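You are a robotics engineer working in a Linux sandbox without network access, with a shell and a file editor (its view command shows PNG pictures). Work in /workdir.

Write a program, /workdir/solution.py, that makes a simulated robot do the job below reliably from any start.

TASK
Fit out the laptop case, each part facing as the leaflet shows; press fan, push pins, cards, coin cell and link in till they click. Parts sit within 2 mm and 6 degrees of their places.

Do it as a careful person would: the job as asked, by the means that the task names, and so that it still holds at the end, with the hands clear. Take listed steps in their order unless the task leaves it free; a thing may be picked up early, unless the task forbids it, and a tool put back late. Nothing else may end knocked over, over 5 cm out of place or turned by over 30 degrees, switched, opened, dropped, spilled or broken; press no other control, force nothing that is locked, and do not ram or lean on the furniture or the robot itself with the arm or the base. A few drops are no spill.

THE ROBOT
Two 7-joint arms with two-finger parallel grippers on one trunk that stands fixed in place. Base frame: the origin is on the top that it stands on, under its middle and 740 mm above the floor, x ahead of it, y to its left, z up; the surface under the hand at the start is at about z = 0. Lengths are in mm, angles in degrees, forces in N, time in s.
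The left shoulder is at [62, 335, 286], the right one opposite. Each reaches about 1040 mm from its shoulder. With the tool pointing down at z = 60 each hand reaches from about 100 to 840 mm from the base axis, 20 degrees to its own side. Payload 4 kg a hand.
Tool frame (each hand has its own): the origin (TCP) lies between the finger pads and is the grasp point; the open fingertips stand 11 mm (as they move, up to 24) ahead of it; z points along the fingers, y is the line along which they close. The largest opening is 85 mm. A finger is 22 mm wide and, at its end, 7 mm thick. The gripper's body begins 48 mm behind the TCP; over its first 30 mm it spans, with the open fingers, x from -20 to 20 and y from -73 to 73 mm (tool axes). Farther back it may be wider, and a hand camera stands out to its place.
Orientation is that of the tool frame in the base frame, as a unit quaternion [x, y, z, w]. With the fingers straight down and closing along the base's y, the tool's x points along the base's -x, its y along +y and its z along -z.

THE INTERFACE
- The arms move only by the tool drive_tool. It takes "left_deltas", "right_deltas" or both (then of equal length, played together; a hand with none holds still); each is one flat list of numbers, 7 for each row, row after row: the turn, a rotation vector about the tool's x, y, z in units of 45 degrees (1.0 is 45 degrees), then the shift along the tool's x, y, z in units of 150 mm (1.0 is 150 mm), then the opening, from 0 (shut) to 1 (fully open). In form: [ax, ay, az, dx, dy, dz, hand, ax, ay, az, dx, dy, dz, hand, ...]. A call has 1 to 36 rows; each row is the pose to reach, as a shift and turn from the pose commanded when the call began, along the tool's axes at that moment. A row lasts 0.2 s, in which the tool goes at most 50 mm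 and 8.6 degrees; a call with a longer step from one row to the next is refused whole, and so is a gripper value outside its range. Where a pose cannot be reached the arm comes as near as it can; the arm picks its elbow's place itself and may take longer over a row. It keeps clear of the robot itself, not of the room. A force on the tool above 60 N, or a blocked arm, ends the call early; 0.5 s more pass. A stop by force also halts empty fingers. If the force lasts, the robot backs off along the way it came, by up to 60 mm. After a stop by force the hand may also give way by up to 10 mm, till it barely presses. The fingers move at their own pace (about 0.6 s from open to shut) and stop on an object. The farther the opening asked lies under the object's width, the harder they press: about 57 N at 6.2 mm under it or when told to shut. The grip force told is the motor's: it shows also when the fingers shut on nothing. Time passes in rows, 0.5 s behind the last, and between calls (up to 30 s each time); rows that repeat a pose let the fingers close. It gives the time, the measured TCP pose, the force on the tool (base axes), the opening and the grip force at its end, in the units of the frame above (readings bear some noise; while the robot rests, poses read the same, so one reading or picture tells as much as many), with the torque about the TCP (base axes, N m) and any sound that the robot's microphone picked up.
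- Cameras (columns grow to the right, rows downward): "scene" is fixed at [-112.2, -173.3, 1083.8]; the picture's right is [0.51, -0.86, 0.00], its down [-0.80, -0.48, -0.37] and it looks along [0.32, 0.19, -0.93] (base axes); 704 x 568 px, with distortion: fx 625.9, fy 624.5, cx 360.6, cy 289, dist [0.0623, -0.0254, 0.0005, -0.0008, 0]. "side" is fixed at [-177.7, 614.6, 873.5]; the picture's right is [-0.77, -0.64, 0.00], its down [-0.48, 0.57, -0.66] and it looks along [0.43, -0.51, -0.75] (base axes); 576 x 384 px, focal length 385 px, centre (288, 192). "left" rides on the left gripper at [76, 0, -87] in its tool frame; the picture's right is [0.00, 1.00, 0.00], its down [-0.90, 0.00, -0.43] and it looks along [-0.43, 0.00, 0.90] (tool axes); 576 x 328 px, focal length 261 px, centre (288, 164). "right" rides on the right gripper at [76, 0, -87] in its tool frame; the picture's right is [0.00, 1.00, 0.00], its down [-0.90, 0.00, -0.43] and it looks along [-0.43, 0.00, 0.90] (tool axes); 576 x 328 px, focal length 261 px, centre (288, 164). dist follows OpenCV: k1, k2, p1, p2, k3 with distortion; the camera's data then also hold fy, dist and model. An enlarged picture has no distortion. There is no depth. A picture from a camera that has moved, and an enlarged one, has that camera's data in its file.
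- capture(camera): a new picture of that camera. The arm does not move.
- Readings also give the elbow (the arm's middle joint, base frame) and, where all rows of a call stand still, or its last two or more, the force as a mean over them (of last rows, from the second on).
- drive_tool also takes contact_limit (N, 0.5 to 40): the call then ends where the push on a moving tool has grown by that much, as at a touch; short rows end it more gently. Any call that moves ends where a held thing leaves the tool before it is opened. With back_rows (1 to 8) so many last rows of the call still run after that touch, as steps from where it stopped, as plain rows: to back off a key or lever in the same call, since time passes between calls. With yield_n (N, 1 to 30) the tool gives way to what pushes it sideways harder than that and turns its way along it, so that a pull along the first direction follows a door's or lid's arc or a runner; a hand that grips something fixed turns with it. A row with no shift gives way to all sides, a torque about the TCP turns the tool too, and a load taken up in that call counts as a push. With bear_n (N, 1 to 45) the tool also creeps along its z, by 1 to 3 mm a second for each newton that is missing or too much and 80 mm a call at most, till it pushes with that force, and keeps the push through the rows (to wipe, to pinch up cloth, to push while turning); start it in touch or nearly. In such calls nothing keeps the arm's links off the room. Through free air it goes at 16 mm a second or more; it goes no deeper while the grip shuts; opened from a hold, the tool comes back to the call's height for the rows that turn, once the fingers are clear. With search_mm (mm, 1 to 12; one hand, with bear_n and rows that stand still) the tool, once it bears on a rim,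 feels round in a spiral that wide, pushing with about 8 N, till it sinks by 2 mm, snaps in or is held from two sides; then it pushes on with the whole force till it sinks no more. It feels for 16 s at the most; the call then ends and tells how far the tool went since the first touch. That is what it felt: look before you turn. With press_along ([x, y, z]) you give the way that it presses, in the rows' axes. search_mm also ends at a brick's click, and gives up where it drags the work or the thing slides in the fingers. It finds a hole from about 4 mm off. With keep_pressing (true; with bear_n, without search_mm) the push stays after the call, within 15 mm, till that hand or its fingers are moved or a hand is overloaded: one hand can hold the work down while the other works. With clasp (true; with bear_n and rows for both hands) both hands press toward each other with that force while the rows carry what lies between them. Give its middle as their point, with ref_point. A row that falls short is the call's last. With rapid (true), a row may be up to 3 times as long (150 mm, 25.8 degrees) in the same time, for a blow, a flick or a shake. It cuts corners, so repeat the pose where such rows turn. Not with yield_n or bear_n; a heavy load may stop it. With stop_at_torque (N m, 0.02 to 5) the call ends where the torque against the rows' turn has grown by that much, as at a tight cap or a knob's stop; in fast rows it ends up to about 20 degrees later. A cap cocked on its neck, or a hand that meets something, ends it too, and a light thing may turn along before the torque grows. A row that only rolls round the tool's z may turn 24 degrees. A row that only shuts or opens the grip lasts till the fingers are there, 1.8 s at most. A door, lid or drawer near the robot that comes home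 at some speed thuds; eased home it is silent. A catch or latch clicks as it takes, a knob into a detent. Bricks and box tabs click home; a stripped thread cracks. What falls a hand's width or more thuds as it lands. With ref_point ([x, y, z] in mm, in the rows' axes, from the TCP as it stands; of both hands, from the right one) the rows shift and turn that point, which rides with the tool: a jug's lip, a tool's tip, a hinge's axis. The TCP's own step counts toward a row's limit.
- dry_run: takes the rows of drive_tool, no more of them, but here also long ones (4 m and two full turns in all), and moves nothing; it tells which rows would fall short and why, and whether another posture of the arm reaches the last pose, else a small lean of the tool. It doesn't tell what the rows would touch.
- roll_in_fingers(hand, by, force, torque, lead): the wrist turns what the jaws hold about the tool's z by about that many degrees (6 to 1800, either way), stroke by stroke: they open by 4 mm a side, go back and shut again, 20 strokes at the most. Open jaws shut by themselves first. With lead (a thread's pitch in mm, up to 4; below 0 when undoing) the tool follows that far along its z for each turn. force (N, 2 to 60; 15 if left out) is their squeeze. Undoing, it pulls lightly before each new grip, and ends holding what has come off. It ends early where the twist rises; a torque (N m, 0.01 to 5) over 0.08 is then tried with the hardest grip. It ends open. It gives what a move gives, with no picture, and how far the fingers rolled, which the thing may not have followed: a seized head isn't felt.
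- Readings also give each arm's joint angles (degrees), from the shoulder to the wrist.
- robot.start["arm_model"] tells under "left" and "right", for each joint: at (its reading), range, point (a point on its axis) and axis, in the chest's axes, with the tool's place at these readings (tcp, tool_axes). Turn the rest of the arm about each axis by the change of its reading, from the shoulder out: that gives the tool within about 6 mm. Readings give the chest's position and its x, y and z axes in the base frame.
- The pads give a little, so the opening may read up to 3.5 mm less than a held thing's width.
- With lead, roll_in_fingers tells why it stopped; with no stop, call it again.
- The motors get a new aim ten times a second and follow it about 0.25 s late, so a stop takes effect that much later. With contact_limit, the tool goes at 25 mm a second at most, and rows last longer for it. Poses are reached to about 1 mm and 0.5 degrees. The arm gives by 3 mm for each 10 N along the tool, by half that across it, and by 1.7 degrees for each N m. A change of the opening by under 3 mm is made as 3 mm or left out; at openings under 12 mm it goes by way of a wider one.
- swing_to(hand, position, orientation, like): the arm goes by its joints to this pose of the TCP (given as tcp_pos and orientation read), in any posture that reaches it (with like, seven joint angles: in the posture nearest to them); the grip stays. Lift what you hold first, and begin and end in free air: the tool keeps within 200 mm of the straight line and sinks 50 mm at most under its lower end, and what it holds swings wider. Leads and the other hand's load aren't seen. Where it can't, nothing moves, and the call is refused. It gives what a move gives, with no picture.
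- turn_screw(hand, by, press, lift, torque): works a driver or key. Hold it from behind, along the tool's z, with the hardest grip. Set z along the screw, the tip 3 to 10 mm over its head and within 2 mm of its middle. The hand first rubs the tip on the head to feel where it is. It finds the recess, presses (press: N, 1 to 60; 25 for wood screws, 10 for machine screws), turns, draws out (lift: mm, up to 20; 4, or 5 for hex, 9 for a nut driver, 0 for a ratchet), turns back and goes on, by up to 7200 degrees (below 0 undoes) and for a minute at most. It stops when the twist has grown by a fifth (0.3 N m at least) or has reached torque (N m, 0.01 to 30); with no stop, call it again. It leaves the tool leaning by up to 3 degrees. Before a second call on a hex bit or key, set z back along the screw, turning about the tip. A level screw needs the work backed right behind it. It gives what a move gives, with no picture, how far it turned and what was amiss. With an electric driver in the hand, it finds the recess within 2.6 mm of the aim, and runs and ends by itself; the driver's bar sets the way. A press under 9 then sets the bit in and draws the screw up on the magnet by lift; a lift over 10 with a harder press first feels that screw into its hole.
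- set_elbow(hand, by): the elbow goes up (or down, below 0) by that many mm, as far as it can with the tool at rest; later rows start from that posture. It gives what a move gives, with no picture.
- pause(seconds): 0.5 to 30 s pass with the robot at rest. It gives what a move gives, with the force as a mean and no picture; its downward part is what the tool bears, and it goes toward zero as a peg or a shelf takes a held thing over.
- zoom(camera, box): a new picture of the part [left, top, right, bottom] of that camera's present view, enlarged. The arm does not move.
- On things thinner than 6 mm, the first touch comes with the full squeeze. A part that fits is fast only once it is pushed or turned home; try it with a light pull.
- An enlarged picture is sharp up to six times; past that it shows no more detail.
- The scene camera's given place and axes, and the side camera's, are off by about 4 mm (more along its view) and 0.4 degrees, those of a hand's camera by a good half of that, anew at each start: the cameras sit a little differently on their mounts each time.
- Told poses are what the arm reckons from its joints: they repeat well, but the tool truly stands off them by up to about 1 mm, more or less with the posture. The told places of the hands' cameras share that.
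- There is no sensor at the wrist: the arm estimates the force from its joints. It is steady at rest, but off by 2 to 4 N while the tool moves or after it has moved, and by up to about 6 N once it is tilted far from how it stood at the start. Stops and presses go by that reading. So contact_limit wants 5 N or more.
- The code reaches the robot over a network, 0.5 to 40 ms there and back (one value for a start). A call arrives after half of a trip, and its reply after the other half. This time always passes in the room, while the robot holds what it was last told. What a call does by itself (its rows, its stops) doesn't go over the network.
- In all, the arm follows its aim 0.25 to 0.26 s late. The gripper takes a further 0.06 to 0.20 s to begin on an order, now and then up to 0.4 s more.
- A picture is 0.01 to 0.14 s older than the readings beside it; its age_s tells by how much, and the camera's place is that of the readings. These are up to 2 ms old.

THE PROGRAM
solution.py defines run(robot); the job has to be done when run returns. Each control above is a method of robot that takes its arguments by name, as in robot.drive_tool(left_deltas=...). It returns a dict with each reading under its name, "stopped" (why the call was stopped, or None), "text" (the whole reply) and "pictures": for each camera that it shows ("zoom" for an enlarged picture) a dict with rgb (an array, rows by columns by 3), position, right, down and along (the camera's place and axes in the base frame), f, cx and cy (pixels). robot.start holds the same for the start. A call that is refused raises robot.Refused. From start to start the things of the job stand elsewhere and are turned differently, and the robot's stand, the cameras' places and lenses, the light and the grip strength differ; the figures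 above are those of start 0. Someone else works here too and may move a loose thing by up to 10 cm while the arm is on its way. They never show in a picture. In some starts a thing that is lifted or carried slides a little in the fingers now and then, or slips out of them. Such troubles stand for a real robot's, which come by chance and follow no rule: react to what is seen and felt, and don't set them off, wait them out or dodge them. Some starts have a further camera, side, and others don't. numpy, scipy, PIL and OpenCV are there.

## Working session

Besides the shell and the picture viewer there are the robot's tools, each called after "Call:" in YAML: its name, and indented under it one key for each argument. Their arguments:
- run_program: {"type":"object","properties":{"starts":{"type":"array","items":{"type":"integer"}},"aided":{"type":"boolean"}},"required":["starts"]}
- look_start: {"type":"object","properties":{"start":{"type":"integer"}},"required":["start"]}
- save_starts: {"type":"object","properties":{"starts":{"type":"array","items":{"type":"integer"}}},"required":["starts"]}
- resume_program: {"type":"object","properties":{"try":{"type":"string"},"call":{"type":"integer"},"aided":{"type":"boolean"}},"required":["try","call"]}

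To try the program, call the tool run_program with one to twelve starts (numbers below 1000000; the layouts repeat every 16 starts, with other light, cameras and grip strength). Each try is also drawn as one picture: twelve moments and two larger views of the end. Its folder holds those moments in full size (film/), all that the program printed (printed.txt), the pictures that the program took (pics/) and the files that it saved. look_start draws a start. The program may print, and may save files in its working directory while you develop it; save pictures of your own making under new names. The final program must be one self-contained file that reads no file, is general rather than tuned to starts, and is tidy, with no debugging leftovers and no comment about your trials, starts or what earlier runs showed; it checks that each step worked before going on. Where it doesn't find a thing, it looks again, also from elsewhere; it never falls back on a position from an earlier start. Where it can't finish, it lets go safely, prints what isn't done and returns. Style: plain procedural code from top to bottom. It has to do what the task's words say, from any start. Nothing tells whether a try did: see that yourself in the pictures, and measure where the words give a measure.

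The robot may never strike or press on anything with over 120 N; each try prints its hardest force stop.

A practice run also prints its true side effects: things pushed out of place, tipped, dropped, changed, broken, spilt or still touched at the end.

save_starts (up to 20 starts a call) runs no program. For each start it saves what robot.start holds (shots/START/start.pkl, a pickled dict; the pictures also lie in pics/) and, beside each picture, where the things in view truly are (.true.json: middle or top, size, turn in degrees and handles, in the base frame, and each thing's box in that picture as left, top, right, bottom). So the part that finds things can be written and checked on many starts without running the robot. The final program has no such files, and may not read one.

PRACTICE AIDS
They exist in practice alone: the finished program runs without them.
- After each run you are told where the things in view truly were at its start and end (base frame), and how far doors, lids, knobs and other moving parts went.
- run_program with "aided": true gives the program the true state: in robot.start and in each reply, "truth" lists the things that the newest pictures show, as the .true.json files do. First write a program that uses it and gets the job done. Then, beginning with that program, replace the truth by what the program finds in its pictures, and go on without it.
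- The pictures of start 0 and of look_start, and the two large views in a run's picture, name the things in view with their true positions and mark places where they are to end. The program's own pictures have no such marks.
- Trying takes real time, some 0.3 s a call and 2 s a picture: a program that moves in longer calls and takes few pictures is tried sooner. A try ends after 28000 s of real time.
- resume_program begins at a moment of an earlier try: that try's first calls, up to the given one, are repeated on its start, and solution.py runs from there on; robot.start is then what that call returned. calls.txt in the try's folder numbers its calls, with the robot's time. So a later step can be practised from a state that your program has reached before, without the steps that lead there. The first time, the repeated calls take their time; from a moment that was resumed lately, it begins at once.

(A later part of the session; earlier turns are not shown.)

```bash
cd /workdir; cat src/c_arm.py
```

```text
# ---------------------------------------------------------------- the arms

CAMERA = frame(np.array([[0, -0.9029, -0.4299], [1, 0, 0], [0, -0.4299, 0.9029]]), (76.0, 0.0, -87.0))
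HAND_BALLS = np.array([(0, -50, -58, 24), (0, 0, -62, 22), (0, 50, -58, 24), (0, -25, -100, 34), (0, 25, -100, 34),
                       (0, 0, -130, 42), (0, 0, -180, 46), (84, 0, -98, 34), (58, -25, -168, 30), (58, 25, -168, 30)], float)
STAND_BALLS = np.array([(0, 0, 10, 52), (0, 0, 50, 45), (45, 0, 85, 36), (0, 0, 90, 38), (-50, 0, 85, 40), (-95, 0, 85, 40)]
                       + [(-0.28 * z + 22, 0, z, 30) for z in range(130, 900, 45)]
                       + [(55, y, z, 58) for y in (-330, 330) for z in range(10, 320, 50)], float)
CLUTTER = 31.0
NOTHING = np.zeros((0, 3))


def act(name, **arguments):
    try:
        S['now'] = {**S['now'], **getattr(S['robot'], name)(**arguments)}
    except S['robot'].Refused as refusal:
        raise Refusal(f'{name} was refused: {refusal}')
    S['clicked'] |= any(line.startswith('heard') and ('snap' in line or 'click' in line) for line in S['now']['text'].split('\n'))
    return S['now']


def tool(hand):
    """The tool's pose, brought in line with the place that the hand's camera told last."""
    return frame(Rotation.from_quat(S['now'][hand + '_orientation']).as_matrix(), S['now'][hand + '_tcp_pos'] + S['bias'][hand])


def force(hand):
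    return np.array(S['now'][hand + '_contact_force'], float)


def joints(hand):
    return np.array(S['now'][hand + '_joint angles'], float)


def opening(hand):
    return S['now'][hand + '_opening']


def shoulder(hand):
    return np.array([60.0, 330.0 * SIDE[hand], 286.0])


def forward(hand, q):
    """The tool's pose, and each joint's place and axis, at these joint angles."""
    arm = S['arm'][hand]
    R, p, points, axes = np.eye(3), S['chest'], [], []
    for at, point, axis, angle in zip(arm['at'], arm['point'], arm['axis'], q):
        points.append(R @ point + p)
        axes.append(R @ axis)
        R = R @ turn(axis, angle - at)
        p = points[-1] - R @ point
    return frame(R @ arm['tool_axes'].T, R @ arm['tcp'] + p), np.array(points), np.array(axes)


def posture(hand, T):
    """Joint angles for a pose with the elbow up, or None where it is out of reach or near a joint's end."""
    wrist = apply(T, (0, 0, -310)) - shoulder(hand)
    if not 248 < norm(wrist) < 715:
        return None
    bend = np.degrees(np.arccos((norm(wrist) ** 2 - 421 ** 2 - 314 ** 2) / (2 * 421 * 314)))
    rise = np.degrees(np.arctan2(norm(wrist[:2]), wrist[2]) - np.arcsin(314 * np.sin(np.radians(bend)) / norm(wrist)))
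    q = np.array([-SIDE[hand] * heading(wrist), rise, 0, bend, 0, 0, 0])
    at, _, axes = forward(hand, q)
    basis = np.c_[np.cross(axes[5], axes[4]), axes[5], axes[4]]
    q[4:] = Rotation.from_matrix(basis.T @ T[:3, :3] @ at[:3, :3].T @ basis).as_euler('ZYZ', degrees=True)
    if abs(q[4]) > 90:
        q[4:] = q[4] + 180, -q[5], q[6] + 180
    for _ in range(8):
        at, points, axes = forward(hand, q)
        miss = np.r_[(T[:3, 3] - at[:3, 3]) / 300, cv2.Rodrigues(T[:3, :3] @ at[:3, :3].T)[0].ravel()]
        if np.abs(miss).max() < 5e-3:
            q, limits = (q + 180) % 360 - 180, S['arm'][hand]['range']
            return q if min((q - limits[:, 0]).min(), (limits[:, 1] - q).min()) > 1.5 and abs(q[6]) < 168 else None
        J = np.c_[np.cross(axes, at[:3, 3] - points) / 300, axes].T * (1, 1, 0.1, 1, 1, 1, 1)
        q = q + np.degrees(J.T @ np.linalg.solve(J @ J.T + 1e-3 * np.eye(6), miss)) * (1, 1, 0.1, 1, 1, 1, 1)
    return None


def hand_balls(T, width=30.0, load=NOTHING):
    """Balls (x, y, z, radius) that hold the hand's body, then the fingers, then the corners of what they hold."""
    fingers = [(x, y * (width / 2 + 3), z, 5) for x in (-7, 7) for y in (-1, 1) for z in (tip_z(width) - 5, -10)]
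    local = np.r_[HAND_BALLS, fingers, level(load, 0)]
    return np.c_[apply(T, local[:, :3]), local[:, 3]]


def arm_balls(hand, q, width=30.0, load=NOTHING):
    """Balls that hold the arm from above the shoulder, and then those of the hand."""
    T, points, _ = forward(hand, q)
    links = np.r_[np.linspace(points[1], points[3], 7)[4:], np.linspace(points[3], points[5], 6)[1:],
                  np.linspace(points[5], points[6], 4)[1:3]]
    return np.r_[level(links, 50), hand_balls(T, width, load)]


def bottom(balls):
    return (balls[:, 2] - balls[:, 3]).min()


def room_for(hand, balls):
    """The least room between these balls and the walls, the leaflet, the robot's stand and the parked arm."""
    P, r = balls[:, :3], balls[:, 3]
    other_base = [(55, -330 * SIDE[hand], z, 70 + 20 * (z > 200)) for z in range(10, 320, 50)]
    fixed = np.r_[STAND_BALLS + (0, 0, 0, 6), other_base, S['parked'][OTHER[hand]] + (0, 0, 0, 25)]
    room = [(norm(P[:, None] - fixed[:, :3], axis=2) - fixed[:, 3]).min(1),
            S['bench'][1, 0] - P[:, 0], P[:, 1] - S['bench'][0, 1] + 30, S['bench'][1, 1] + 30 - P[:, 1]]
    if S['leaflet'] is not None:
        x, y, z = apply(inv(S['leaflet']), P).T
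        room.append(np.max([np.abs(x) - 212, -y, 0.51 * z - 0.86 * y, z - 258], axis=0) - 4)
    return (np.min(room, axis=0) - r).min()


def reachable(hand, poses, width=30.0, load=NOTHING, room=0.0):
    """Whether the arm has room at all these poses and takes them in one and the same way."""
    postures = []
    for T in poses:
        q = posture(hand, T)
        if q is None or any(hand == other and norm(gap(T, U)[:3]) < 70 and norm(gap(T, U)[3:]) < 35 for other, U in S['barred']):
            return False
        balls = arm_balls(hand, q, width, load)
        if room_for(hand, balls) < room or bottom(balls[:len(balls) - len(load) - 8]) < 14:
            return False
        postures.append(q)
    return np.ptp(postures, axis=0).max() < 75


def drive(hand, poses, grip=None, **options):
    """Plays poses as rows of one call; grip is the opening to ask for, in mm. Tells why it was stopped, if it was."""
    S['grip'][hand] = S['grip'][hand] if grip is None else float(np.clip(grip / 85, 0, 1))
    steps = [gap(aim(hand), pose).round(4) for pose in poses]
    rows = [float(v) for d in steps for v in (*(d[3:] / 45), *(d[:3] / 150), S['grip'][hand])]
    act('drive_tool', **{hand + '_deltas': rows}, **options)
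    note_aim(hand, poses[-1])
    return S['now']['stopped']


def aim(hand):
    """The pose that the hand was last told to take; rows count from it."""
    return S['aim'][hand]


def note_aim(hand, T):
    given_up = S['now']['stopped'] or 'now the measured' in S['now']['text']
    S['aim'][hand] = tool(hand) if given_up else T


def move(hand, T, grip=None, step=30.0, **options):
    """Goes straight to a pose."""
    A = aim(hand)
    d = gap(A, T)
    n = int(np.clip(max(norm(d[:3]) / step, norm(d[3:]) / 6) + 1, 1, 35))
    return drive(hand, [A @ nudge(d * min(k / n, 1)) for k in range(1, n + 2)], grip, **options)


def set_fingers(hand, width):
    drive(hand, [aim(hand)] * 4, width)


def holding(hand):
    return S['now'][hand + '_gripper_force'] > 4 and opening(hand) > 3


def sweep(one, other):
    """The largest turn of a joint between two postures; the last joint counts less."""
    return (np.abs(other - one) * (1, 1, 1, 1, 1, 1, 0.4)).max(-1)


def swing(hand, T, q):
    """Goes by the joints, in stretches short enough to be taken as they are."""
    stretches = np.linspace(joints(hand), q, int(sweep(joints(hand), q) / 50) + 2)
    for before, like in zip(stretches, stretches[1:]):
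        if sweep(joints(hand), before) > 8:
            raise Refusal('the arm took another posture')
        pose = T if sweep(like, q) < 0.01 else forward(hand, like)[0]
        act('swing_to', hand=hand, position=pose[:3, 3].tolist(), like=like.tolist(),
            orientation=Rotation.from_matrix(pose[:3, :3]).as_quat().tolist())
        note_aim(hand, pose)
        if S['now']['stopped']:
            raise Failed('stopped on the way')


def lifted(hand, T, load):
    """A pose raised until the hand and its load pass over all that lies on the bench."""
    return raised(T, max(CLUTTER + 4 - bottom(hand_balls(T, opening(hand), load)), 0))


def stations(hand, end, load):
    """Poses through which a way to a pose may lead: at places between, turned in ways between, low and high."""
    start, middle = tool(hand), shoulder(hand) * (1, 1, 0)
    turns = [forward(hand, q)[0] for q in np.linspace(joints(hand), posture(hand, end), 4)]
    turns += [pointing(heading(T[:, 1]) + 90) for T in (start, end)]
    places = [*np.linspace(start[:3, 3], end[:3, 3], 4), middle + (230, -130 * SIDE[hand], 0), middle + (200, -270 * SIDE[hand], 0)]
    return [parking(hand)] + [raised(lifted(hand, frame(T[:3, :3], place), load), up)
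                              for T, place, up in product(turns, places, (0, 15, 90, 260))]


def toll(hand, one, other, load):
    """What a swing costs: its time, and more where there is little room or a load is carried high."""
    passed = [arm_balls(hand, q, opening(hand), load) for q in np.linspace(one, other, int(sweep(one, other) / 3) + 3)[1:]]
    room = min(room_for(hand, balls) for balls in passed)
    if room < 0 or min(map(bottom, passed)) < CLUTTER:
        return np.inf
    high = np.mean([bottom(balls[-len(load):]) - CLUTTER for balls in passed]) if len(load) else 0
    return (1.5 + sweep(one, other) / 25) * (1 + high / 20) + max(25 - room, 0) / 5


def route(hand, end, load, refused):
    """The cheapest clear way to a pose as a list of (pose, joint angles), or None. Swings are tried only as they come up."""
    stops = [(None, joints(hand)), (end, posture(hand, end))]
    if stops[1][1] is None:
        return None
    if not refused and toll(hand, stops[0][1], stops[1][1], load) < 4.5 + sweep(stops[0][1], stops[1][1]) / 20:
        return stops[1:]
    stops += [(T, posture(hand, T)) for T in stations(hand, end, load)]
    stops[2:] = [(T, q) for T, q in stops[2:] if q is not None and room_for(hand, arm_balls(hand, q, opening(hand), load)) > 0]
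    Q = np.array([q for _, q in stops])
    high = np.array([bottom(arm_balls(hand, q, 30, load)[-len(load):]) - CLUTTER if len(load) else 0 for q in Q]).clip(0)
    costs, tried_swings = (1.5 + sweep(Q[:, None], Q) / 25) * (1 + (high[:, None] + high) / 40), set()
    for one, other in refused:
        costs[np.ix_(sweep(Q, one) < 12, sweep(Q, other) < 12)] = np.inf
    while len(tried_swings) < 600:
        before, way = dijkstra(costs, indices=0, return_predecessors=True)[1], [1]
        while way[0] > 0:
            way.insert(0, before[way[0]])
        untried = [pair for pair in zip(way, way[1:]) if pair not in tried_swings]
        if way[0] < 0 or not untried:
            return None if way[0] < 0 else [stops[k] for k in way[1:]]
        for i, j in untried:
            costs[i, j] = toll(hand, Q[i], Q[j], load)
        tried_swings.update(untried)
    return None


def travel(hand, T, load=NOTHING):
    """Goes to a pose: up, across and down, with the other arm parked."""
    if not S['idle'][OTHER[hand]]:
        park(OTHER[hand])
    S['idle'][hand] = False
    start, refused = lifted(hand, aim(hand), load), []
    if start[2, 3] > aim(hand)[2, 3] + 1 and move(hand, start, step=12):
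        raise Failed('stopped on the way up')
    while True:
        way = route(hand, lifted(hand, T, load), load, refused) if len(refused) < 5 else None
        if way is None:
            S['barred'].append((hand, T))
            raise Failed('there is no clear way')
        try:
            for pose, q in way:
                swing(hand, pose, q)
                if sweep(joints(hand), q) > 8 and pose is not way[-1][0]:
                    raise Refusal('the arm took another posture')
            break
        except Refusal:
            refused.append((joints(hand), q))
    if norm(gap(aim(hand), T)) > 1 and move(hand, T, step=12):
        raise Failed('stopped on the way down')
    if norm(gap(tool(hand), T)) > 6:
        S['barred'].append((hand, T))
        raise Failed('the arm fell short')


def parking(hand):
    """A folded pose above the arm's base, turned as far outward as the walls allow."""
    for angle in (90, 70, 50, 30, 10, -10):
        T = shift(*shoulder(hand)) @ rz(SIDE[hand] * angle) @ shift(190, 0, 170) @ pointing(0)
        P = arm_balls(hand, posture(hand, T))
        if (SIDE[hand] * (P[:, 1] - S['bench'][int(hand == 'left'), 1]) + P[:, 3]).max() < 0:
            break
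    return T


def park(hand):
    other, S['idle'][OTHER[hand]] = S['idle'][OTHER[hand]], True
    try:
        travel(hand, parking(hand))
    finally:
        S['idle'][OTHER[hand]] = other
    S['idle'][hand] = True


def set_bench(corners):
    """Notes the bench's least and greatest x and y, and where the arms then park."""
    S['bench'] = np.array(corners, float)
    S['parked'] = {hand: arm_balls(hand, posture(hand, parking(hand))) for hand in SIDE}
    S['idle'] = {hand: norm(gap(tool(hand), parking(hand))) < 10 for hand in SIDE}


def wake(robot):
    arms = {hand: {key: np.array(value, float) for key, value in robot.start['arm_model'][hand].items()} for hand in SIDE}
    for arm in arms.values():
        arm['axis'] = unit(arm['axis'])
    S.clear()
    S.update(robot=robot, now=robot.start, arm=arms, chest=np.array(robot.start['chest position'], float), leaflet=None,
             case=None, grip=dict.fromkeys(SIDE, 1.0), fix=dict.fromkeys(SIDE, np.eye(4)), bias=dict.fromkeys(SIDE, np.zeros(3)),
             white={}, views=[], things=[], doubted=[], barred=[], missed=[], placed={}, load=None, clicked=False,
             latched=set(), random=np.random.default_rng(0))
    S['aim'] = {hand: tool(hand) for hand in SIDE}
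    set_bench([(-100, -430), (650, 430)])
```

```bash
cd /workdir; cat src/d_see.py src/e_find.py
```

```text
# ---------------------------------------------------------------- pictures and fitting

def project(view, P):
    c = (P - view['T'][:3, 3]) @ view['T'][:3, :3]
    return c[..., :2] / np.maximum(c[..., 2:], 1) * view['f'] + view['c']


def inside(view, uv, margin=3):
    return ((uv > margin) & (uv < np.array(view['rgb'].shape[1::-1]) - 1 - margin)).all(-1)


def sample(image, uv):
    uv = np.float32(uv)
    return cv2.remap(image, uv[..., 0], uv[..., 1], cv2.INTER_LINEAR, borderMode=cv2.BORDER_REPLICATE)


def in_case():
    """The case and what has been put in: (shape, pose in the case's frame)."""
    return [(SHAPES['case'], np.eye(4))] + [(SHAPES[STEPS[k][0]], T) for k, T in S['placed'].items()]


def scenery():
    """What is known to stand about and may hide things: (shape, pose)."""
    leaflet = [] if S['leaflet'] is None else [(SHAPES['leaflet'], S['leaflet'])]
    return leaflet + ([] if S['case'] is None else [(shape, S['case'] @ T) for shape, T in in_case()])


def make_view(hand, picture):
    camera = frame(Rotation.from_matrix(np.c_[picture['right'], picture['down'], picture['along']]).as_matrix(), picture['position'])
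    at, rgb = camera @ inv(CAMERA), cv2.GaussianBlur(np.float32(picture['rgb']), (0, 0), 0.8)
    S['bias'][hand] = at[:3, 3] - S['now'][hand + '_tcp_pos']
    return dict(T=camera @ S['fix'][hand], f=picture['f'], c=np.array([picture['cx'], picture['cy']]) - 0.5, hand=hand, tool=at,
                rgb=rgb, changed=np.ones(rgb.shape[:2], np.float32), grain=max(0.75 * np.median(np.abs(rgb[::3, 2:] - rgb[::3, :-2])), 0.3),
                blockers=[(model(finger_solids(opening(hand))), at)] + scenery())


def zoom(hand, middle, half_width):
    half = np.clip(half_width, 48, 288) * np.array([1, 164 / 288])
    middle = np.clip(middle, half, (576, 328) - half)
    box_ = [float(v) for v in (*(middle - half), *(middle + half))]
    return make_view(hand, act('zoom', camera=hand, box=box_)['pictures']['zoom'])


def look(hand, points, margin=8.0):
    """The most enlarged picture that holds these points, with a margin in mm."""
    camera = dict(T=tool(hand) @ CAMERA @ S['fix'][hand], f=261.4, c=np.array([288, 164]))
    uv = np.clip(project(camera, points), 0, (576, 328))
    half = np.ptp(uv, axis=0) / 2 + margin * camera['f'] / norm(points.mean(0) - camera['T'][:3, 3])
    return zoom(hand, (uv.min(0) + uv.max(0)) / 2, max(half[0], half[1] * 288 / 164))


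def edge_points(shape, eye, spacing):
    """Points on those edges of a shape that show toward the eye, and the edges' directions, in the shape's frame."""
    e = shape['edges']
    to_eye = eye - e[:, :3]
    one, other = (e[:, 6:9] * to_eye).sum(1) > 0, (e[:, 9:12] * to_eye).sum(1) > 0
    shown = np.flatnonzero((one != other) | (one & other & (e[:, 12] > 0)))
    along = e[shown, 3:6] - e[shown, :3]
    length = norm(np.cross(along, unit(to_eye[shown])), axis=1) + 1e-9
    ends = np.cumsum(length)
    at = np.arange(spacing / 2, ends[-1], spacing)
    k = np.searchsorted(ends, at)
    return e[shown[k], 3:6] - along[k] * ((ends[k] - at) / length[k])[:, None], unit(along[k])


def seen_points(shape, T, view, most=900):
    eye = view['T'][:3, 3]
    spacing = 4 * max(norm(apply(T, shape['points'].mean(0)) - eye), 100) / view['f']
    points, along = edge_points(shape, apply(inv(T), eye), spacing)
    keep = np.flatnonzero(inside(view, project(view, apply(T, points)), 6))
    keep = keep[np.linspace(0, len(keep) - 1, min(len(keep), most)).astype(int)]
    for other, pose in [(shape, T)] + [b for b in view['blockers'] if b[0] is not shape]:
        keep = keep[~hidden(other, pose, apply(T, points[keep]), eye)] if len(keep) else keep
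    return points[keep], along[keep]


def find_edges(view, P, along, reach):
    """Looks across each projected edge for the likeliest step in colour: normals, offsets in pixels and weights."""
    uv = project(view, P)
    tangent = unit(project(view, P + 0.1 * along) - uv)
    normal = tangent[:, ::-1] * (1, -1)
    t = np.arange(-np.ceil(2.5 * reach) - 2, np.ceil(2.5 * reach) + 2.1, 0.5)
    across = uv[:, None] + t[:, None] * normal[:, None]
    profile = sum(sample(view['rgb'], across + side * tangent[:, None]) for side in (-2, 0, 2)) / 3
    step = norm(profile[:, 4:] - profile[:, :-4], axis=2) / 3.46
    mid, t = step[:, 1:-1], t[3:-3]
    strength = mid ** 2 / (mid ** 2 + (3 * view['grain'] + 0.5) ** 2) * (mid / (mid + 10)) ** 0.3
    strength *= (mid >= step[:, :-2]) & (mid > step[:, 2:])
    k, rows = (strength * np.exp(-0.5 * (t / reach) ** 2)).argmax(1), np.arange(len(P))
    a, b, c = step[rows, k], step[rows, k + 1], step[rows, k + 2]
    offset = t[k] + 0.25 * np.clip((c - a) / np.maximum(2 * b - a - c, 1e-6), -1, 1)
    return normal, offset, strength[rows, k] * inside(view, uv)


def pixel_rates(view, P, normal):
    """How far each point's picture moves along its normal for a shift of the point by 1 mm along x, y and z."""
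    R = view['T'][:3, :3]
    c = (P - view['T'][:3, 3]) @ R
    return (np.c_[normal, -(normal * c[:, :2]).sum(1) / c[:, 2]] * view['f'] / c[:, 2:]) @ R.T


def fit(shape, T, views, spread, reach=1.5, prior=None):
    """Refines a shape's pose until its edges lie on the pictures' edges.

    spread: how far it may stray from the prior (3 shifts, 3 turns); reach: the first search width in mm.
    Gives the pose and the share of its edges that each picture bears out."""
    prior = T if prior is None else prior
    stiffness = 1 / np.asarray(spread, float) ** 2
    for n, width in enumerate(np.r_[reach, reach, np.geomspace(reach, 0.15, 6), 0.15]):
        if n % 3 == 0:
            samples = [seen_points(shape, T, view) for view in views]
        H, g, shares = np.diag(stiffness), stiffness * gap(T, prior), []
        for view, (points, along) in zip(views, samples):
            if len(points) < 12:
                shares.append(0.0)
                continue
            P = apply(T, points)
            scale = view['f'] / norm(P.mean(0) - view['T'][:3, 3])
            pixels = max(width * scale, 1.0)
            normal, offset, weight = find_edges(view, P, along @ T[:3, :3].T, pixels)
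            shares.append(float(np.mean(np.minimum(weight / 0.5, 1) * (np.abs(offset) < max(1.0, 0.3 * scale)))))
            rate = pixel_rates(view, P, normal) @ T[:3, :3]
            J = np.c_[rate, np.radians(np.cross(points, rate))]
            weight = weight / (1 + (offset / pixels) ** 2) ** 2
            weight = weight * min(1.0, 20 / (weight.sum() + 1e-9)) / max(0.7, 0.2 * scale) ** 2
            H, g = H + J.T @ (J * weight[:, None]), g + J.T @ (weight * offset)
        T = T @ nudge(np.linalg.solve(H, g))
    return T, np.array(shares)




# ---------------------------------------------------------------- finding things

# The ranges of brightness, of red against green and of blue against green that each colour takes.
TINTS = dict(black=((0, -0.1, -0.1), (0.6, 0.1, 0.1)), dark=((0, -0.15, -0.1), (0.9, 0.15, 0.12)),
             white=((0.5, -0.08, -0.12), (2, 0.08, 0.06)), metal=((0.2, -0.08, -0.08), (2, 0.1, 0.08)),
             green=((0, -1, -1), (1.1, -0.06, -0.06)), blue=((0, -1, 0.04), (1.1, 0, 1)), red=((0, 0.1, -0.1), (1.1, 1, 0.1)),
             orange=((0, 0.1, -1), (1.1, 1, -0.06)), yellow=((0.3, -0.2, -1), (1.3, 0.3, -0.05)))
ALIKE_AFTER = dict(speaker=180, touchpad=180, link=180, coin=90)
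TRAY, PAD = 6.0, 13.0
PIXELS = np.dstack(np.meshgrid(np.arange(576.0), np.arange(328.0)))


def rays(view, uv):
    return np.concatenate([(uv - view['c']) / view['f'], np.ones_like(uv[..., :1])], -1) @ view['T'][:3, :3].T


def ground(view, uv, z):
    """Where the pixels' rays meet the level z."""
    eye, along = view['T'][:3, 3], rays(view, np.asarray(uv, float))
    return eye + along * (z - eye[2]) / np.minimum(along[..., 2:], -0.05)


def tint(view, rgb):
    r, g, b = np.moveaxis(rgb / S['white'][view['hand']], -1, 0)
    bright = (r + g + b) / 3
    return np.stack([bright, (r - g) / (bright + 0.2), (b - g) / (bright + 0.2)], -1)


def floor_level(view, uv):
    """How high the ground is at these pixels, going by its colour: the green mat, a pale tray or something else."""
    bright, red, blue = np.moveaxis(tint(view, sample(view['rgb'], uv)), -1, 0)
    mat = (red < -0.09) & (blue > red) & (blue < 0.03) & (bright < 0.65)
    return np.where(inside(view, uv), np.where(mat, 0, np.where(red < 0.09, TRAY, PAD)), np.inf)


def changes(old, new):
    """The surroundings of all that differs between two pictures from the same place, as a mask."""
    before, square = sample(old['rgb'], project(old, ground(new, PIXELS, 12))), np.ones((3, 3))
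    before *= np.median((new['rgb'] + 1) / (before + 1))
    excess = np.maximum(cv2.erode(before, square) - new['rgb'], new['rgb'] - cv2.dilate(before, square))
    differs = ((excess - 0.06 * before).max(2) > 4 + 4 * new['grain']) & inside(new, PIXELS)
    return cv2.dilate(np.float32(cv2.blur(np.float32(differs), (5, 5)) > 0.2), np.ones((9, 9)))


def colour_match(shape, T, view):
    """How well the picture's colours agree with those of a shape at this pose, from 0 to 1."""
    outline, eye = project(view, apply(T, shape['points'])), view['T'][:3, 3]
    uv = np.mgrid[0:1:24j, 0:1:24j].reshape(2, -1).T * np.ptp(outline, axis=0) + outline.min(0)
    beyond = eye + rays(view, uv) * 1.3 * norm(T[:3, 3] - eye)
    enter, leave = crossings(shape, apply(inv(T), beyond), apply(inv(T), eye))
    names = np.array([s['colour'] for s in shape['solids']])[np.where(enter < leave, leave, 0).argmax(1)]
    hit, seen = (enter < leave).any(1) & inside(view, uv), tint(view, sample(view['rgb'], uv[None])[0])
    total, weights = 0.0, 1e-9
    for name in set(names[hit]) & set(TINTS):
        these = seen[hit & (names == name)]
        miss = (these - np.clip(these, *TINTS[name])) / (0.12, 0.04, 0.04)
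        total, weights = total + np.exp(-(miss ** 2).sum(1)).sum(), weights + len(these)
    return total / weights


def plan_view(view, z, pitch, area):
    """The picture's edge directions on the level z as seen from above, and the x and y of its first cell."""
    corners = ground(view, [(0, 0), (576, 0), (0, 328), (576, 328)], z)[:, :2]
    low, high = np.maximum(corners.min(0), area[0]), np.minimum(corners.max(0), area[1])
    if (high - low).min() < 8 * pitch:
        return None, low
    x, y = np.meshgrid(np.arange(low[0], high[0], pitch), np.arange(low[1], high[1], pitch))
    uv = project(view, np.stack([x, y, np.full_like(x, z)], -1))
    blur = max(0.4 * pitch * view['f'] / (view['T'][2, 3] - z), 0.3)
    top = sample(cv2.GaussianBlur(view['rgb'], (0, 0), blur), uv)
    gx, gy = (cv2.Sobel(top, cv2.CV_32F, *axis) / 8 for axis in ((1, 0), (0, 1)))
    field = np.stack([(gx * gx - gy * gy).mean(2), (2 * gx * gy).mean(2)], -1)
    field *= inside(view, uv)[..., None] / (norm(field, axis=2, keepdims=True) + (view['grain'] + 1.5) ** 2)
    field *= sample(view['changed'], uv)[..., None]
    return cv2.GaussianBlur(np.float32(field), (0, 0), 0.7), low


def stances(name):
    """The ways in which a thing rests on the level z = 0, each with the angle after which it looks the same."""
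    if name == 'pin':
        return [(shift(-2, 0, 5.5), 360), (shift(0, 0, 8) @ ry(90), 1)]
    return [(raised(np.eye(4), 3 * (name == 'sink')), ALIKE_AFTER.get(name, 360))]


def matches(name, view, area, z, pitch, most, yaws=None):
    """The best places for a shape's outline in a picture: (score, pose), were its top at the level z."""
    shape, found = SHAPES[name], []
    field, low = plan_view(view, z, pitch, area)
    if field is None:
        return []
    for stance, period in stances(name):
        eye = apply(inv(stance), (0.0, 0.0, 3000.0))
        points, along = edge_points(shape, eye, pitch * 0.7)
        shown = ~hidden(shape, np.eye(4), points, eye)
        points, along = apply(stance, points[shown]), along[shown] @ stance[:3, :3].T
        radius = norm(points[:, :2], axis=1).max() / pitch
        half = int(radius) + 2
        padded = cv2.copyMakeBorder(field, half, half, half, half, cv2.BORDER_CONSTANT)
        best, best_yaw = np.zeros(field.shape[:2]), np.zeros(field.shape[:2])
        for yaw in np.arange(0, period, min(150 / radius, 20)) if yaws is None else yaws:
            cell = np.round(apply(rz(yaw), points)[:, :2] / pitch).astype(int) + half
            angle = 2 * (np.arctan2(along[:, 1], along[:, 0]) + np.radians(yaw + 90))
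            pattern = np.zeros((2 * half + 1, 2 * half + 1, 2), np.float32)
            np.add.at(pattern, (cell[:, 1], cell[:, 0]), np.c_[np.cos(angle), np.sin(angle)] / len(cell))
            score = cv2.matchTemplate(padded, pattern, cv2.TM_CCORR)
            best, best_yaw = np.maximum(best, score), np.where(score > best, yaw, best_yaw)
        rows, columns = np.nonzero((best == cv2.dilate(best, np.ones((9, 9)))) & (best > 0.15))
        for k in np.argsort(-best[rows, columns])[:most]:
            r, c = rows[k], columns[k]
            place = shift(*(low + np.array([c, r]) * pitch), z - np.median(points[:, 2]))
            found.append((best[r, c], place @ rz(best_yaw[r, c]) @ stance))
    return sorted(found, key=lambda match: -match[0])


def lowest(name, T):
    return apply(T, SHAPES[name]['points'])[:, 2].min()


def slid(T, view, z):
    """A pose moved along the camera's ray until its origin has risen by z."""
    along = T[:3, 3] - view['T'][:3, 3]
    return shift(*(along * z / along[2])) @ T


def looseness(name, mm, tilt):
    """The spread for a fit: a pin may not roll, since nothing shows it."""
    return (*mm, 0.01, tilt, 10) if name == 'pin' else (*mm, tilt, tilt, 6)


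def likeness(name, T, views, shares):
    return float(np.mean([share * colour_match(SHAPES[name], T, view) for view, share in zip(views, shares)]))


def size_of(name):
    return np.ptp(SHAPES[name]['points'], axis=0).max()


def sightings(name, views, area, wanted, tilt):
    """Where a part may lie in these pictures, best first: (score, pose, picture)."""
    rough = []
    for view in views:
        pitch = max(min(size_of(name) / 32, 3), 0.9 * view['T'][2, 3] / view['f'], 0.6)
        rough += [(score, T, view) for score, T in matches(name, view, area, 14, pitch, 12) if wanted(T) and not any(
            hidden(shape, pose, raised(T, 3)[None, :3, 3], view['T'][:3, 3])[0]
            for shape, pose in ((SHAPES['leaflet'], S['leaflet']), (SHAPES['stand'], np.eye(4)), view['blockers'][0]))]
    rough = [(score * (0.15 + colour_match(SHAPES[name], T, view)), T, view) for score, T, view in rough]
    found = []
    for _, T, view in sorted(rough, key=lambda match: -match[0])[:14]:
        fits = [fit(SHAPES[name], slid(T, view, z - lowest(name, T)), [view], looseness(name, (4, 4, 4), tilt), 2)
                for z in (0, PAD)]
        T, shares = max(fits, key=lambda result: result[1][0])
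        found.append((likeness(name, T, [view], shares), T, view))
    found.sort(key=lambda match: -match[0])
    return [one for k, one in enumerate(found) if all(norm(one[1][:2, 3] - other[1][:2, 3]) > 14 for other in found[:k])]


def find_case(views):
    rough = [(*match, view) for view in views for match in matches('case', view, S['bench'], 12, 2.5, 2, np.arange(-104, -75, 2))]
    fits = [fit(SHAPES['case'], slid(T, view, -T[2, 3]), [view], (6, 6, 0.05, 0.01, 0.01, 2), 3) for _, T, view in rough]
    return max(((shares[0], T) for T, shares in fits), key=lambda result: result[0], default=(0, None))


def find_leaflet(views):
    """Seeks the pose behind the case at which the leaflet's outline has paper inside it and none outside."""
    def outline(grow):
        along = np.linspace(0.05, 0.95, 12)
        return apply(rx(59.3), [(424 * t - 212, -grow, 0) for t in along] + [(u * (212 + grow), 298 * t, 0) for t in along for u in (-1, 1)])

    def contrast(poses, view):
        pale = []
        for grow in (-5, 5):
            uv = project(view, outline(grow) @ poses[:, :3, :3].transpose(0, 2, 1) + poses[:, None, :3, 3])
            pale.append(np.where(inside(view, uv), np.minimum(sample(view['rgb'], uv).min(-1) / S['white'][view['hand']].min(), 0.6), np.nan))
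        return np.nansum(pale[0] - pale[1], axis=1)

    poses = np.array([S['case'] @ shift(x, y, 0) @ rz(yaw)
                      for x in range(-150, 151, 6) for y in range(125, 290, 5) for yaw in range(-18, 19, 3)])
    score = sum(contrast(poses, view) for view in views)
    return score.max(), poses[score.argmax()]
```

```bash
cd /workdir; cat src/f_plan.py
```

```text
# ---------------------------------------------------------------- choosing a grip

# The leaflet's steps: the part, its seat in the case and whether it is pressed.
STEPS = [('speaker', (-134, -65, 11), False), ('speaker', (134, -65, 11), False),
         ('hinge', (-122, 88.5, 11), False), ('hinge', (122, 88.5, 11), False),
         ('port', (125, 29, 12.7), False), ('touchpad', (0, -65, 11), False), ('fan', (-124.05, 19, 11), True),
         ('sink', (-58, 61, 17), False), ('pin', (-58, 84, 19), True), ('pin', (-58, 38, 19), True),
         ('memory', (18, 75, 15.3), True), ('memory', (18, 29, 15.3), True), ('coin', (-62, -5, 15.5), True),
         ('storage', (8, -11, 15.3), True), ('link', (96, 9, 16.5), True), ('radio', (118, 40.2, 16.4), True),
         ('battery', (0, -65, 14.3), False)]

# Where a part may be held, the best hold first: the closing line's angle from its y, the width, the place of
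# the fingertips, how much higher they may stay, and how far the hold may slide along the part.
HOLDS = dict(speaker=[(90, 21.9, (0, 0, 2), 3.5, 12)],
             hinge=[(90, 39.7, (0, 5, 1), 3, 0), (0, 18.7, (0, 4, 1), 2.5, 0)],
             port=[(90, 44, (0, 0, -1), 1.7, 24)],
             touchpad=[(0, 40, (0, 0, -1), 1.7, 24)],
             fan=[(axis, 52, (0, 0, 2), 4, 12) for axis in (0, 90)],
             sink=[(0, 10, (-28, 0, 1.5), 2, 0), (0, 15.8, (-55, 0, -3), 3, 0)],
             memory=[(0, 30, (0, 0, -1), 1.7, 20), (90, 68, (0, 0, -1), 1.7, 6)],
             coin=[(axis, 19.8, (0, 0, -1.6), 2.2, 4) for axis in (0, 90, 45, 135)],
             storage=[(0, 22, (0, 0, -1), 1.7, 24), (90, 80.1, (0, 0, -1), 1.7, 0)],
             link=[(0, 13.9, (0, 0, -0.2), 2, 12), (90, 44, (0, 0, -0.2), 2, 0)],
             radio=[(90, 22.1, (0, 0, -0.9), 1.6, 6), (0, 30, (0, 0, -0.9), 1.6, 6)],
             battery=[(0, 53.6, (0, 0, 1), 2.5, 30)])
TILTS = (0, 8, -8, 15, -15, 22, -22, 30, -30, 36, -36)
OPEN_BY = 8.0
LET_GO = 3.0


def home(k):
    name, place, _ = STEPS[k]
    return shift(*place) @ ry(-90 * (name == 'pin'))


def corner_at(corner, yaw, tilt, width):
    """The tool's pose that puts the fingertips' lower corner at this point."""
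    return shift(*corner) @ pointing(yaw, tilt) @ shift(np.copysign(11, tilt), 0, -tip_z(width))


def grips(name, T):
    """The ways to hold a part that lies at T, the best first. grip is the tool's pose in the part's frame;
    a grip that is not true serves only to lay the part down elsewhere. A kind that has failed costs more."""
    found = pin_grips(T) if name == 'pin' else []
    for n, (axis, width, place, spare, play) in enumerate(HOLDS.get(name, [])):
        roll = np.degrees(np.arcsin((T @ rz(axis))[2, 1]))
        for skew in {0, roll * (abs(roll) > 3)}:
            base = shift(*place) @ rz(axis) @ rx(-skew) @ shift(0, 0, -width / 2 * np.sin(np.radians(abs(skew))))
            span = width * np.cos(np.radians(skew)) + 1.6 * np.sin(np.radians(abs(skew)))
            for slide, tilt, flip in product({play * share for share in (-1, -0.5, -0.25, 0, 0.25, 0.5, 1)}, TILTS, (0, 180)):
                a, depth = np.radians(abs(tilt) + 0.01), spare + 0.6
                back = np.copysign(min(22 * np.cos(a), depth / np.tan(a)) - depth * np.tan(a), tilt) / 2
                back *= 0.3 if name == 'coin' and tilt else 1
                G = base @ shift(slide, 0, 0) @ rz(flip) @ corner_at((-back, 0, 0), 0, tilt, span)
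                found.append(dict(cost=0.8 * n + abs(tilt) / 8 + abs(slide) / 5 + abs(skew) / 4, grip=G, width=span,
                                  spare=spare, true=not skew, kind=(n, round(slide / 16), not skew)))
    for way in found:
        way['cost'] += 4 * S['missed'].count(way['kind'])
    return sorted(found, key=lambda way: way['cost'])


def pin_grips(T):
    """A lying pin is taken nearly square to the fingers with its shaft standing out past their side, so that the hand
    can turn over and set it in; else by its head, its shaft or its ends, to be laid where there is room for that.
    One that stands on its shaft is taken from above, and one that stands on its head aslant, to be laid down."""
    def way(cost, G, width, spare, kind, true=False):
        return dict(cost=cost, grip=G, width=width, spare=spare, true=true, kind=kind)

    def over(tilt, z, width):
        return corner_at((-np.copysign(11 - abs(tilt) / 4, tilt), 0, z), 0, tilt, width)

    if T[2, 0] >= 0.6:
        return [way(0, ry(90) @ rz(yaw) @ over(0, 2, 11), 11, 2.8, yaw % 180 // 60, True) for yaw in range(0, 360, 30)]
    if T[2, 0] <= -0.6:
        return [way(abs(abs(tilt) - 45) / 10 + 2 * (width < 11), ry(-90) @ rz(yaw) @ corner_at((-tilt / 45, 0, z), 0, tilt, width),
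                    width, spare, (width, yaw % 180 // 60))
                for yaw, tilt, (width, z, spare) in product(range(0, 360, 30), (45, -45, 35, -35, 55, -55), ((11, -7.5, 2), (4.1, 0.6, 1.2)))]
    found = [way(0, corner_at((20.3, 0, -5.2), 0, -8, 11), 11, 1.2, 'square', True)]
    for tilt, flip, slide in product(TILTS, (0, 180), (0, 7, -7)):
        cost = 0.1 + abs(tilt) / 8 + abs(slide) / 8
        found.append(way(cost, shift(4 + slide, 0, 0) @ rz(flip) @ over(tilt, -5, 11), 11, 2.8, ('head', slide)))
        found.append(way(cost + 2, shift(1.1, slide, 0) @ rz(flip + 90) @ over(tilt, -3, 13.8), 13.8, 1.8, ('ends', slide)))
    for tilt, flip in product((0.01, 8), (0, 180)):
        G = shift(-1 - tilt / 8, 0, -2.4) @ rz(flip) @ corner_at((0, 0, 0), 0, tilt if flip else -tilt, 4.1)
        found.append(way(2.5 + tilt / 8, G, 4.1, 1.7, 'shaft'))
    return found


def seat_poses(k, G):
    """The poses in the case's frame at which a part held so is let in. A pin leans a little to keep the hand up."""
    name, place, _ = STEPS[k]
    if name != 'pin':
        return [home(k)]
    slant = max(15 + np.degrees(np.arcsin(G[0, 2])), 0)
    return [shift(*place) @ rz(yaw) @ shift(0, 0, -2) @ ry(slant - 90) @ shift(2, 0, 0) for yaw in range(0, 360, 15)]


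def finger_points(width, spread):
    """Points on the fingers' ends, in the tool's frame, while they open by so much from this width."""
    ends = [(x, 0) for x in np.linspace(-11.4, 11.4, 13)] + [(x, -z) for x in (-11.4, 11.4) for z in (2.5, 5, 9)]
    return np.array([(x, side * (w / 2 + y), tip_z(w) + z) for x, z in ends for side in (-1, 1)
                     for w, y in ((width, 0.3), (width, 2), (width, 4.2), (width, 6.6), (min(width + spread, 85), 7))])


def headroom(T, width, spread, things, most=9.0):
    """How far the tool has to stay above this pose for the fingers to keep off these things."""
    points = apply(T, finger_points(width, spread))
    near = [(shape, pose) for shape, pose in things if distances(shape, pose, points.mean(0)[None])[0] < width / 2 + 30]
    for rise in np.arange(0, most, 0.3):
        if all(distances(shape, pose, points + (0, 0, rise)).min() > 0.05 for shape, pose in near):
            return rise
    return np.inf


def load_of(name, G):
    points = SHAPES[name]['points']
    return apply(inv(G), points[ConvexHull(points).vertices])


def workable(hand, T, width, load=NOTHING, room=0.0):
    """Whether the hand can work at this pose and come to it from above."""
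    return reachable(hand, (T, raised(T, 45)), width, load, room)


def ground_under(thing, points):
    """How high the ground is under points beside a part. A part on its pad has the tray around it."""
    low = lowest(thing['name'], thing['T'])
    if low > 10 or within_case(thing['T']):
        return np.full(len(points), min(low, TRAY))
    levels, spots = [], points * (1, 1, 0) + (0, 0, 3)
    for view in thing['views']:
        covered = [hidden(shape, T, spots + (*offset, 0), view['T'][:3, 3]) for offset in circle(0, 0, 1.3, 4)
                   for shape, T in ((SHAPES[thing['name']], raised(thing['T'], 1)), view['blockers'][0])]
        levels.append(np.where(np.any(covered, axis=0), np.inf, floor_level(view, project(view, spots)[None])[0]))
    levels = np.min(levels + [np.full(len(points), np.inf)], axis=0)
    return np.where((levels > low + 3) & (levels < np.inf), levels, low)


def pick_rise(thing, way, spread):
    """How far a grip has to be raised to keep the fingers off all else. What the part rests on may be touched,
    so the case counts as lying no higher than the part's lowest point allows."""
    name, T = thing['name'], thing['T']
    points = apply(T @ way['grip'], finger_points(way['width'], spread))
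    rise = max((ground_under(thing, points) - points[:, 2]).max(), 0)
    others = [(SHAPES[other['name']], other['T']) for other in S['things']
              if other['score'] > 0.55 and norm(other['T'][:2, 3] - T[:2, 3]) > 9]
    sunk = max(distances(SHAPES['case'], S['case'], apply(T, SHAPES[name]['points'])).min(), -1.5)
    others += [(shape, raised(S['case'] @ U, min(sunk, 0))) for shape, U in in_case()]
    return rise + headroom(raised(T @ way['grip'], rise), way['width'], spread, others, way['spare'] - rise)


def stretch(hand, T):
    """A small cost for working near either end of the arm's reach."""
    return ((norm(apply(T, (0, 0, -310)) - shoulder(hand)) - 480) / 250) ** 4


def lifts(thing, way):
    """The hands that can take a part with this grip, each with the grip as it then is. Where there is little room, the fingers open less."""
    pose = thing['T'] @ way['grip']
    hands = [hand for hand in SIDE if workable(hand, pose, way['width'] + OPEN_BY)]
    for spread in (OPEN_BY, LET_GO + 0.5) if hands else ():
        rise = pick_rise(thing, way, spread)
        if rise < np.inf:
            return [dict(way, hand=hand, rise=rise, spread=spread, grip=inv(thing['T']) @ raised(pose, rise),
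                         cost=way['cost'] + rise + stretch(hand, pose) + (OPEN_BY - spread) / 2) for hand in hands]
    return []


def way_in(k, hand, G, width, source):
    """The best pose at the seat for a part held so, for a hand that comes from a pose: (cost, pose in the case's frame)."""
    found, before = [(np.inf, None)], posture(hand, source) if source is not None else None
    for seat in seat_poses(k, G):
        T = S['case'] @ seat @ G
        if workable(hand, T, width, load_of(STEPS[k][0], G)):
            far = 0 if before is None else sweep(before, posture(hand, T)) / 200
            cramped = 1 - workable(hand, T, width, room=15)
            found.append((headroom(seat @ G, width, LET_GO, in_case(), 6) / 2 + stretch(hand, T) + far + cramped, seat))
    return min(found, key=lambda way: way[0])


def direct_plan(k, thing):
    """The best way for one hand to take a part to its seat, or None."""
    best = dict(cost=12)
    for way in grips(thing['name'], thing['T']):
        if way['cost'] >= best['cost'] - 0.6:
            break
        for lift in lifts(thing, way) if way['true'] else []:
            extra, seat = way_in(k, lift['hand'], lift['grip'], lift['width'], thing['T'] @ lift['grip'])
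            if lift['cost'] + extra < best['cost']:
                best = dict(lift, cost=lift['cost'] + extra, seat=seat)
    return best if 'seat' in best else None


def free_spots(radius, source):
    """Places on the bare mat with this much room around them, those on the shortest way from a point to the case first."""
    x, y = np.meshgrid(np.arange(*S['bench'][:, 0], 4), np.arange(*S['bench'][:, 1], 4))
    P = np.stack([x, y, 0 * x], -1)
    bare = cv2.medianBlur(np.uint8(np.any([floor_level(view, project(view, P)) == 0 for view in S['views']], axis=0)), 5)
    for thing in S['things']:
        bare[norm(P[..., :2] - thing['T'][:2, 3], axis=-1) < norm(SHAPES[thing['name']]['points'], axis=1).max()] = 0
    room = cv2.distanceTransform(np.pad(bare, 1), cv2.DIST_L2, 5)[1:-1, 1:-1] * 4
    spots = P[::6, ::6][room[::6, ::6] > radius]
    return spots[np.argsort(norm(spots - S['case'][:3, 3], axis=1) + 0.6 * norm(spots - source, axis=1))]


def put_pose(name, rest, G, width):
    """The tool's pose that lays a part held so on the mat, with its closing line level. A pin that was
    taken standing is let go with its shaft still a little raised."""
    if name == 'pin':
        rest = rest @ ry(np.clip(np.degrees(np.arcsin(G[0, 2])) - 20, 0, 20)) @ rx(np.degrees(np.arctan2(-G[1, 2], -G[2, 2])))
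    T = rest @ G
    level_out = frame(turn(unit(np.cross(T[:3, 1], (0, 0, 1))), -np.degrees(np.arcsin(T[2, 1]))))
    T = shift(*rest[:3, 3]) @ level_out @ shift(*-rest[:3, 3]) @ T
    return raised(T, 0.3 - apply(T, np.r_[finger_points(width, LET_GO), load_of(name, G)])[:, 2].min())


def staging_plan(k, ways_up, source):
    """A way to lay a part, held in one of these ways, on the mat where it can be taken anew for its seat, or None."""
    name = STEPS[k][0]
    stance = stances(name)[0][0]
    stance = stance @ ry(4.5) @ shift(0, 0, -1.2) if name == 'sink' else stance
    onward = [(way, hand) for way in [way for way in grips(name, stance) if way['true']][:24] for hand in SIDE
              if way_in(k, hand, way['grip'], way['width'], None)[0] < np.inf]
    for room, spot in product((30, 0), free_spots(norm(SHAPES[name]['points'], axis=1).max() + 30, source) if ways_up else []):
        found = []
        for yaw in range(0, 360, 45):
            rest = shift(*spot) @ rz(yaw) @ stance
            later = next((way['cost'] + stretch(hand, rest @ way['grip']) for way, hand in onward if stretch(hand, rest @ way['grip']) < 0.4
                          and workable(hand, rest @ way['grip'], way['width'] + OPEN_BY, room=room)), None)
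            for lift in ways_up if later is not None else []:
                T = put_pose(name, rest, lift['grip'], lift['width'])
                if workable(lift['hand'], T, lift['width'], load_of(name, lift['grip']), room):
                    found.append(dict(lift, cost=10 + lift['cost'] + later + stretch(lift['hand'], T), rest=rest))
                    break
        if found:
            return min(found, key=lambda plan: plan['cost'])
    return None


def plan_for(k, thing):
    """How to take a part: straight to its seat if one grip serves, else to the mat. None if no grip does."""
    ways_up = (lift for way in grips(thing['name'], thing['T']) for lift in lifts(thing, way))
    return direct_plan(k, thing) or staging_plan(k, sorted(islice(ways_up, 16), key=lambda lift: lift['cost']), thing['T'][:3, 3])


def tidied(name, T):
    """Of the poses that look the same, the one nearest to the case's turn; a pin's is the one with its y level."""
    if name == 'pin':
        y = unit(np.cross((0, 0, 1), T[:3, 0])) if abs(T[2, 0]) < 0.999 else T[:3, 1]
        return frame(np.c_[T[:3, 0], y, np.cross(T[:3, 0], y)], T[:3, 3])
    period = ALIKE_AFTER.get(name, 360)
    return T @ rz(-period * round(heading((inv(S['case']) @ T)[:, 0]) / period))
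```

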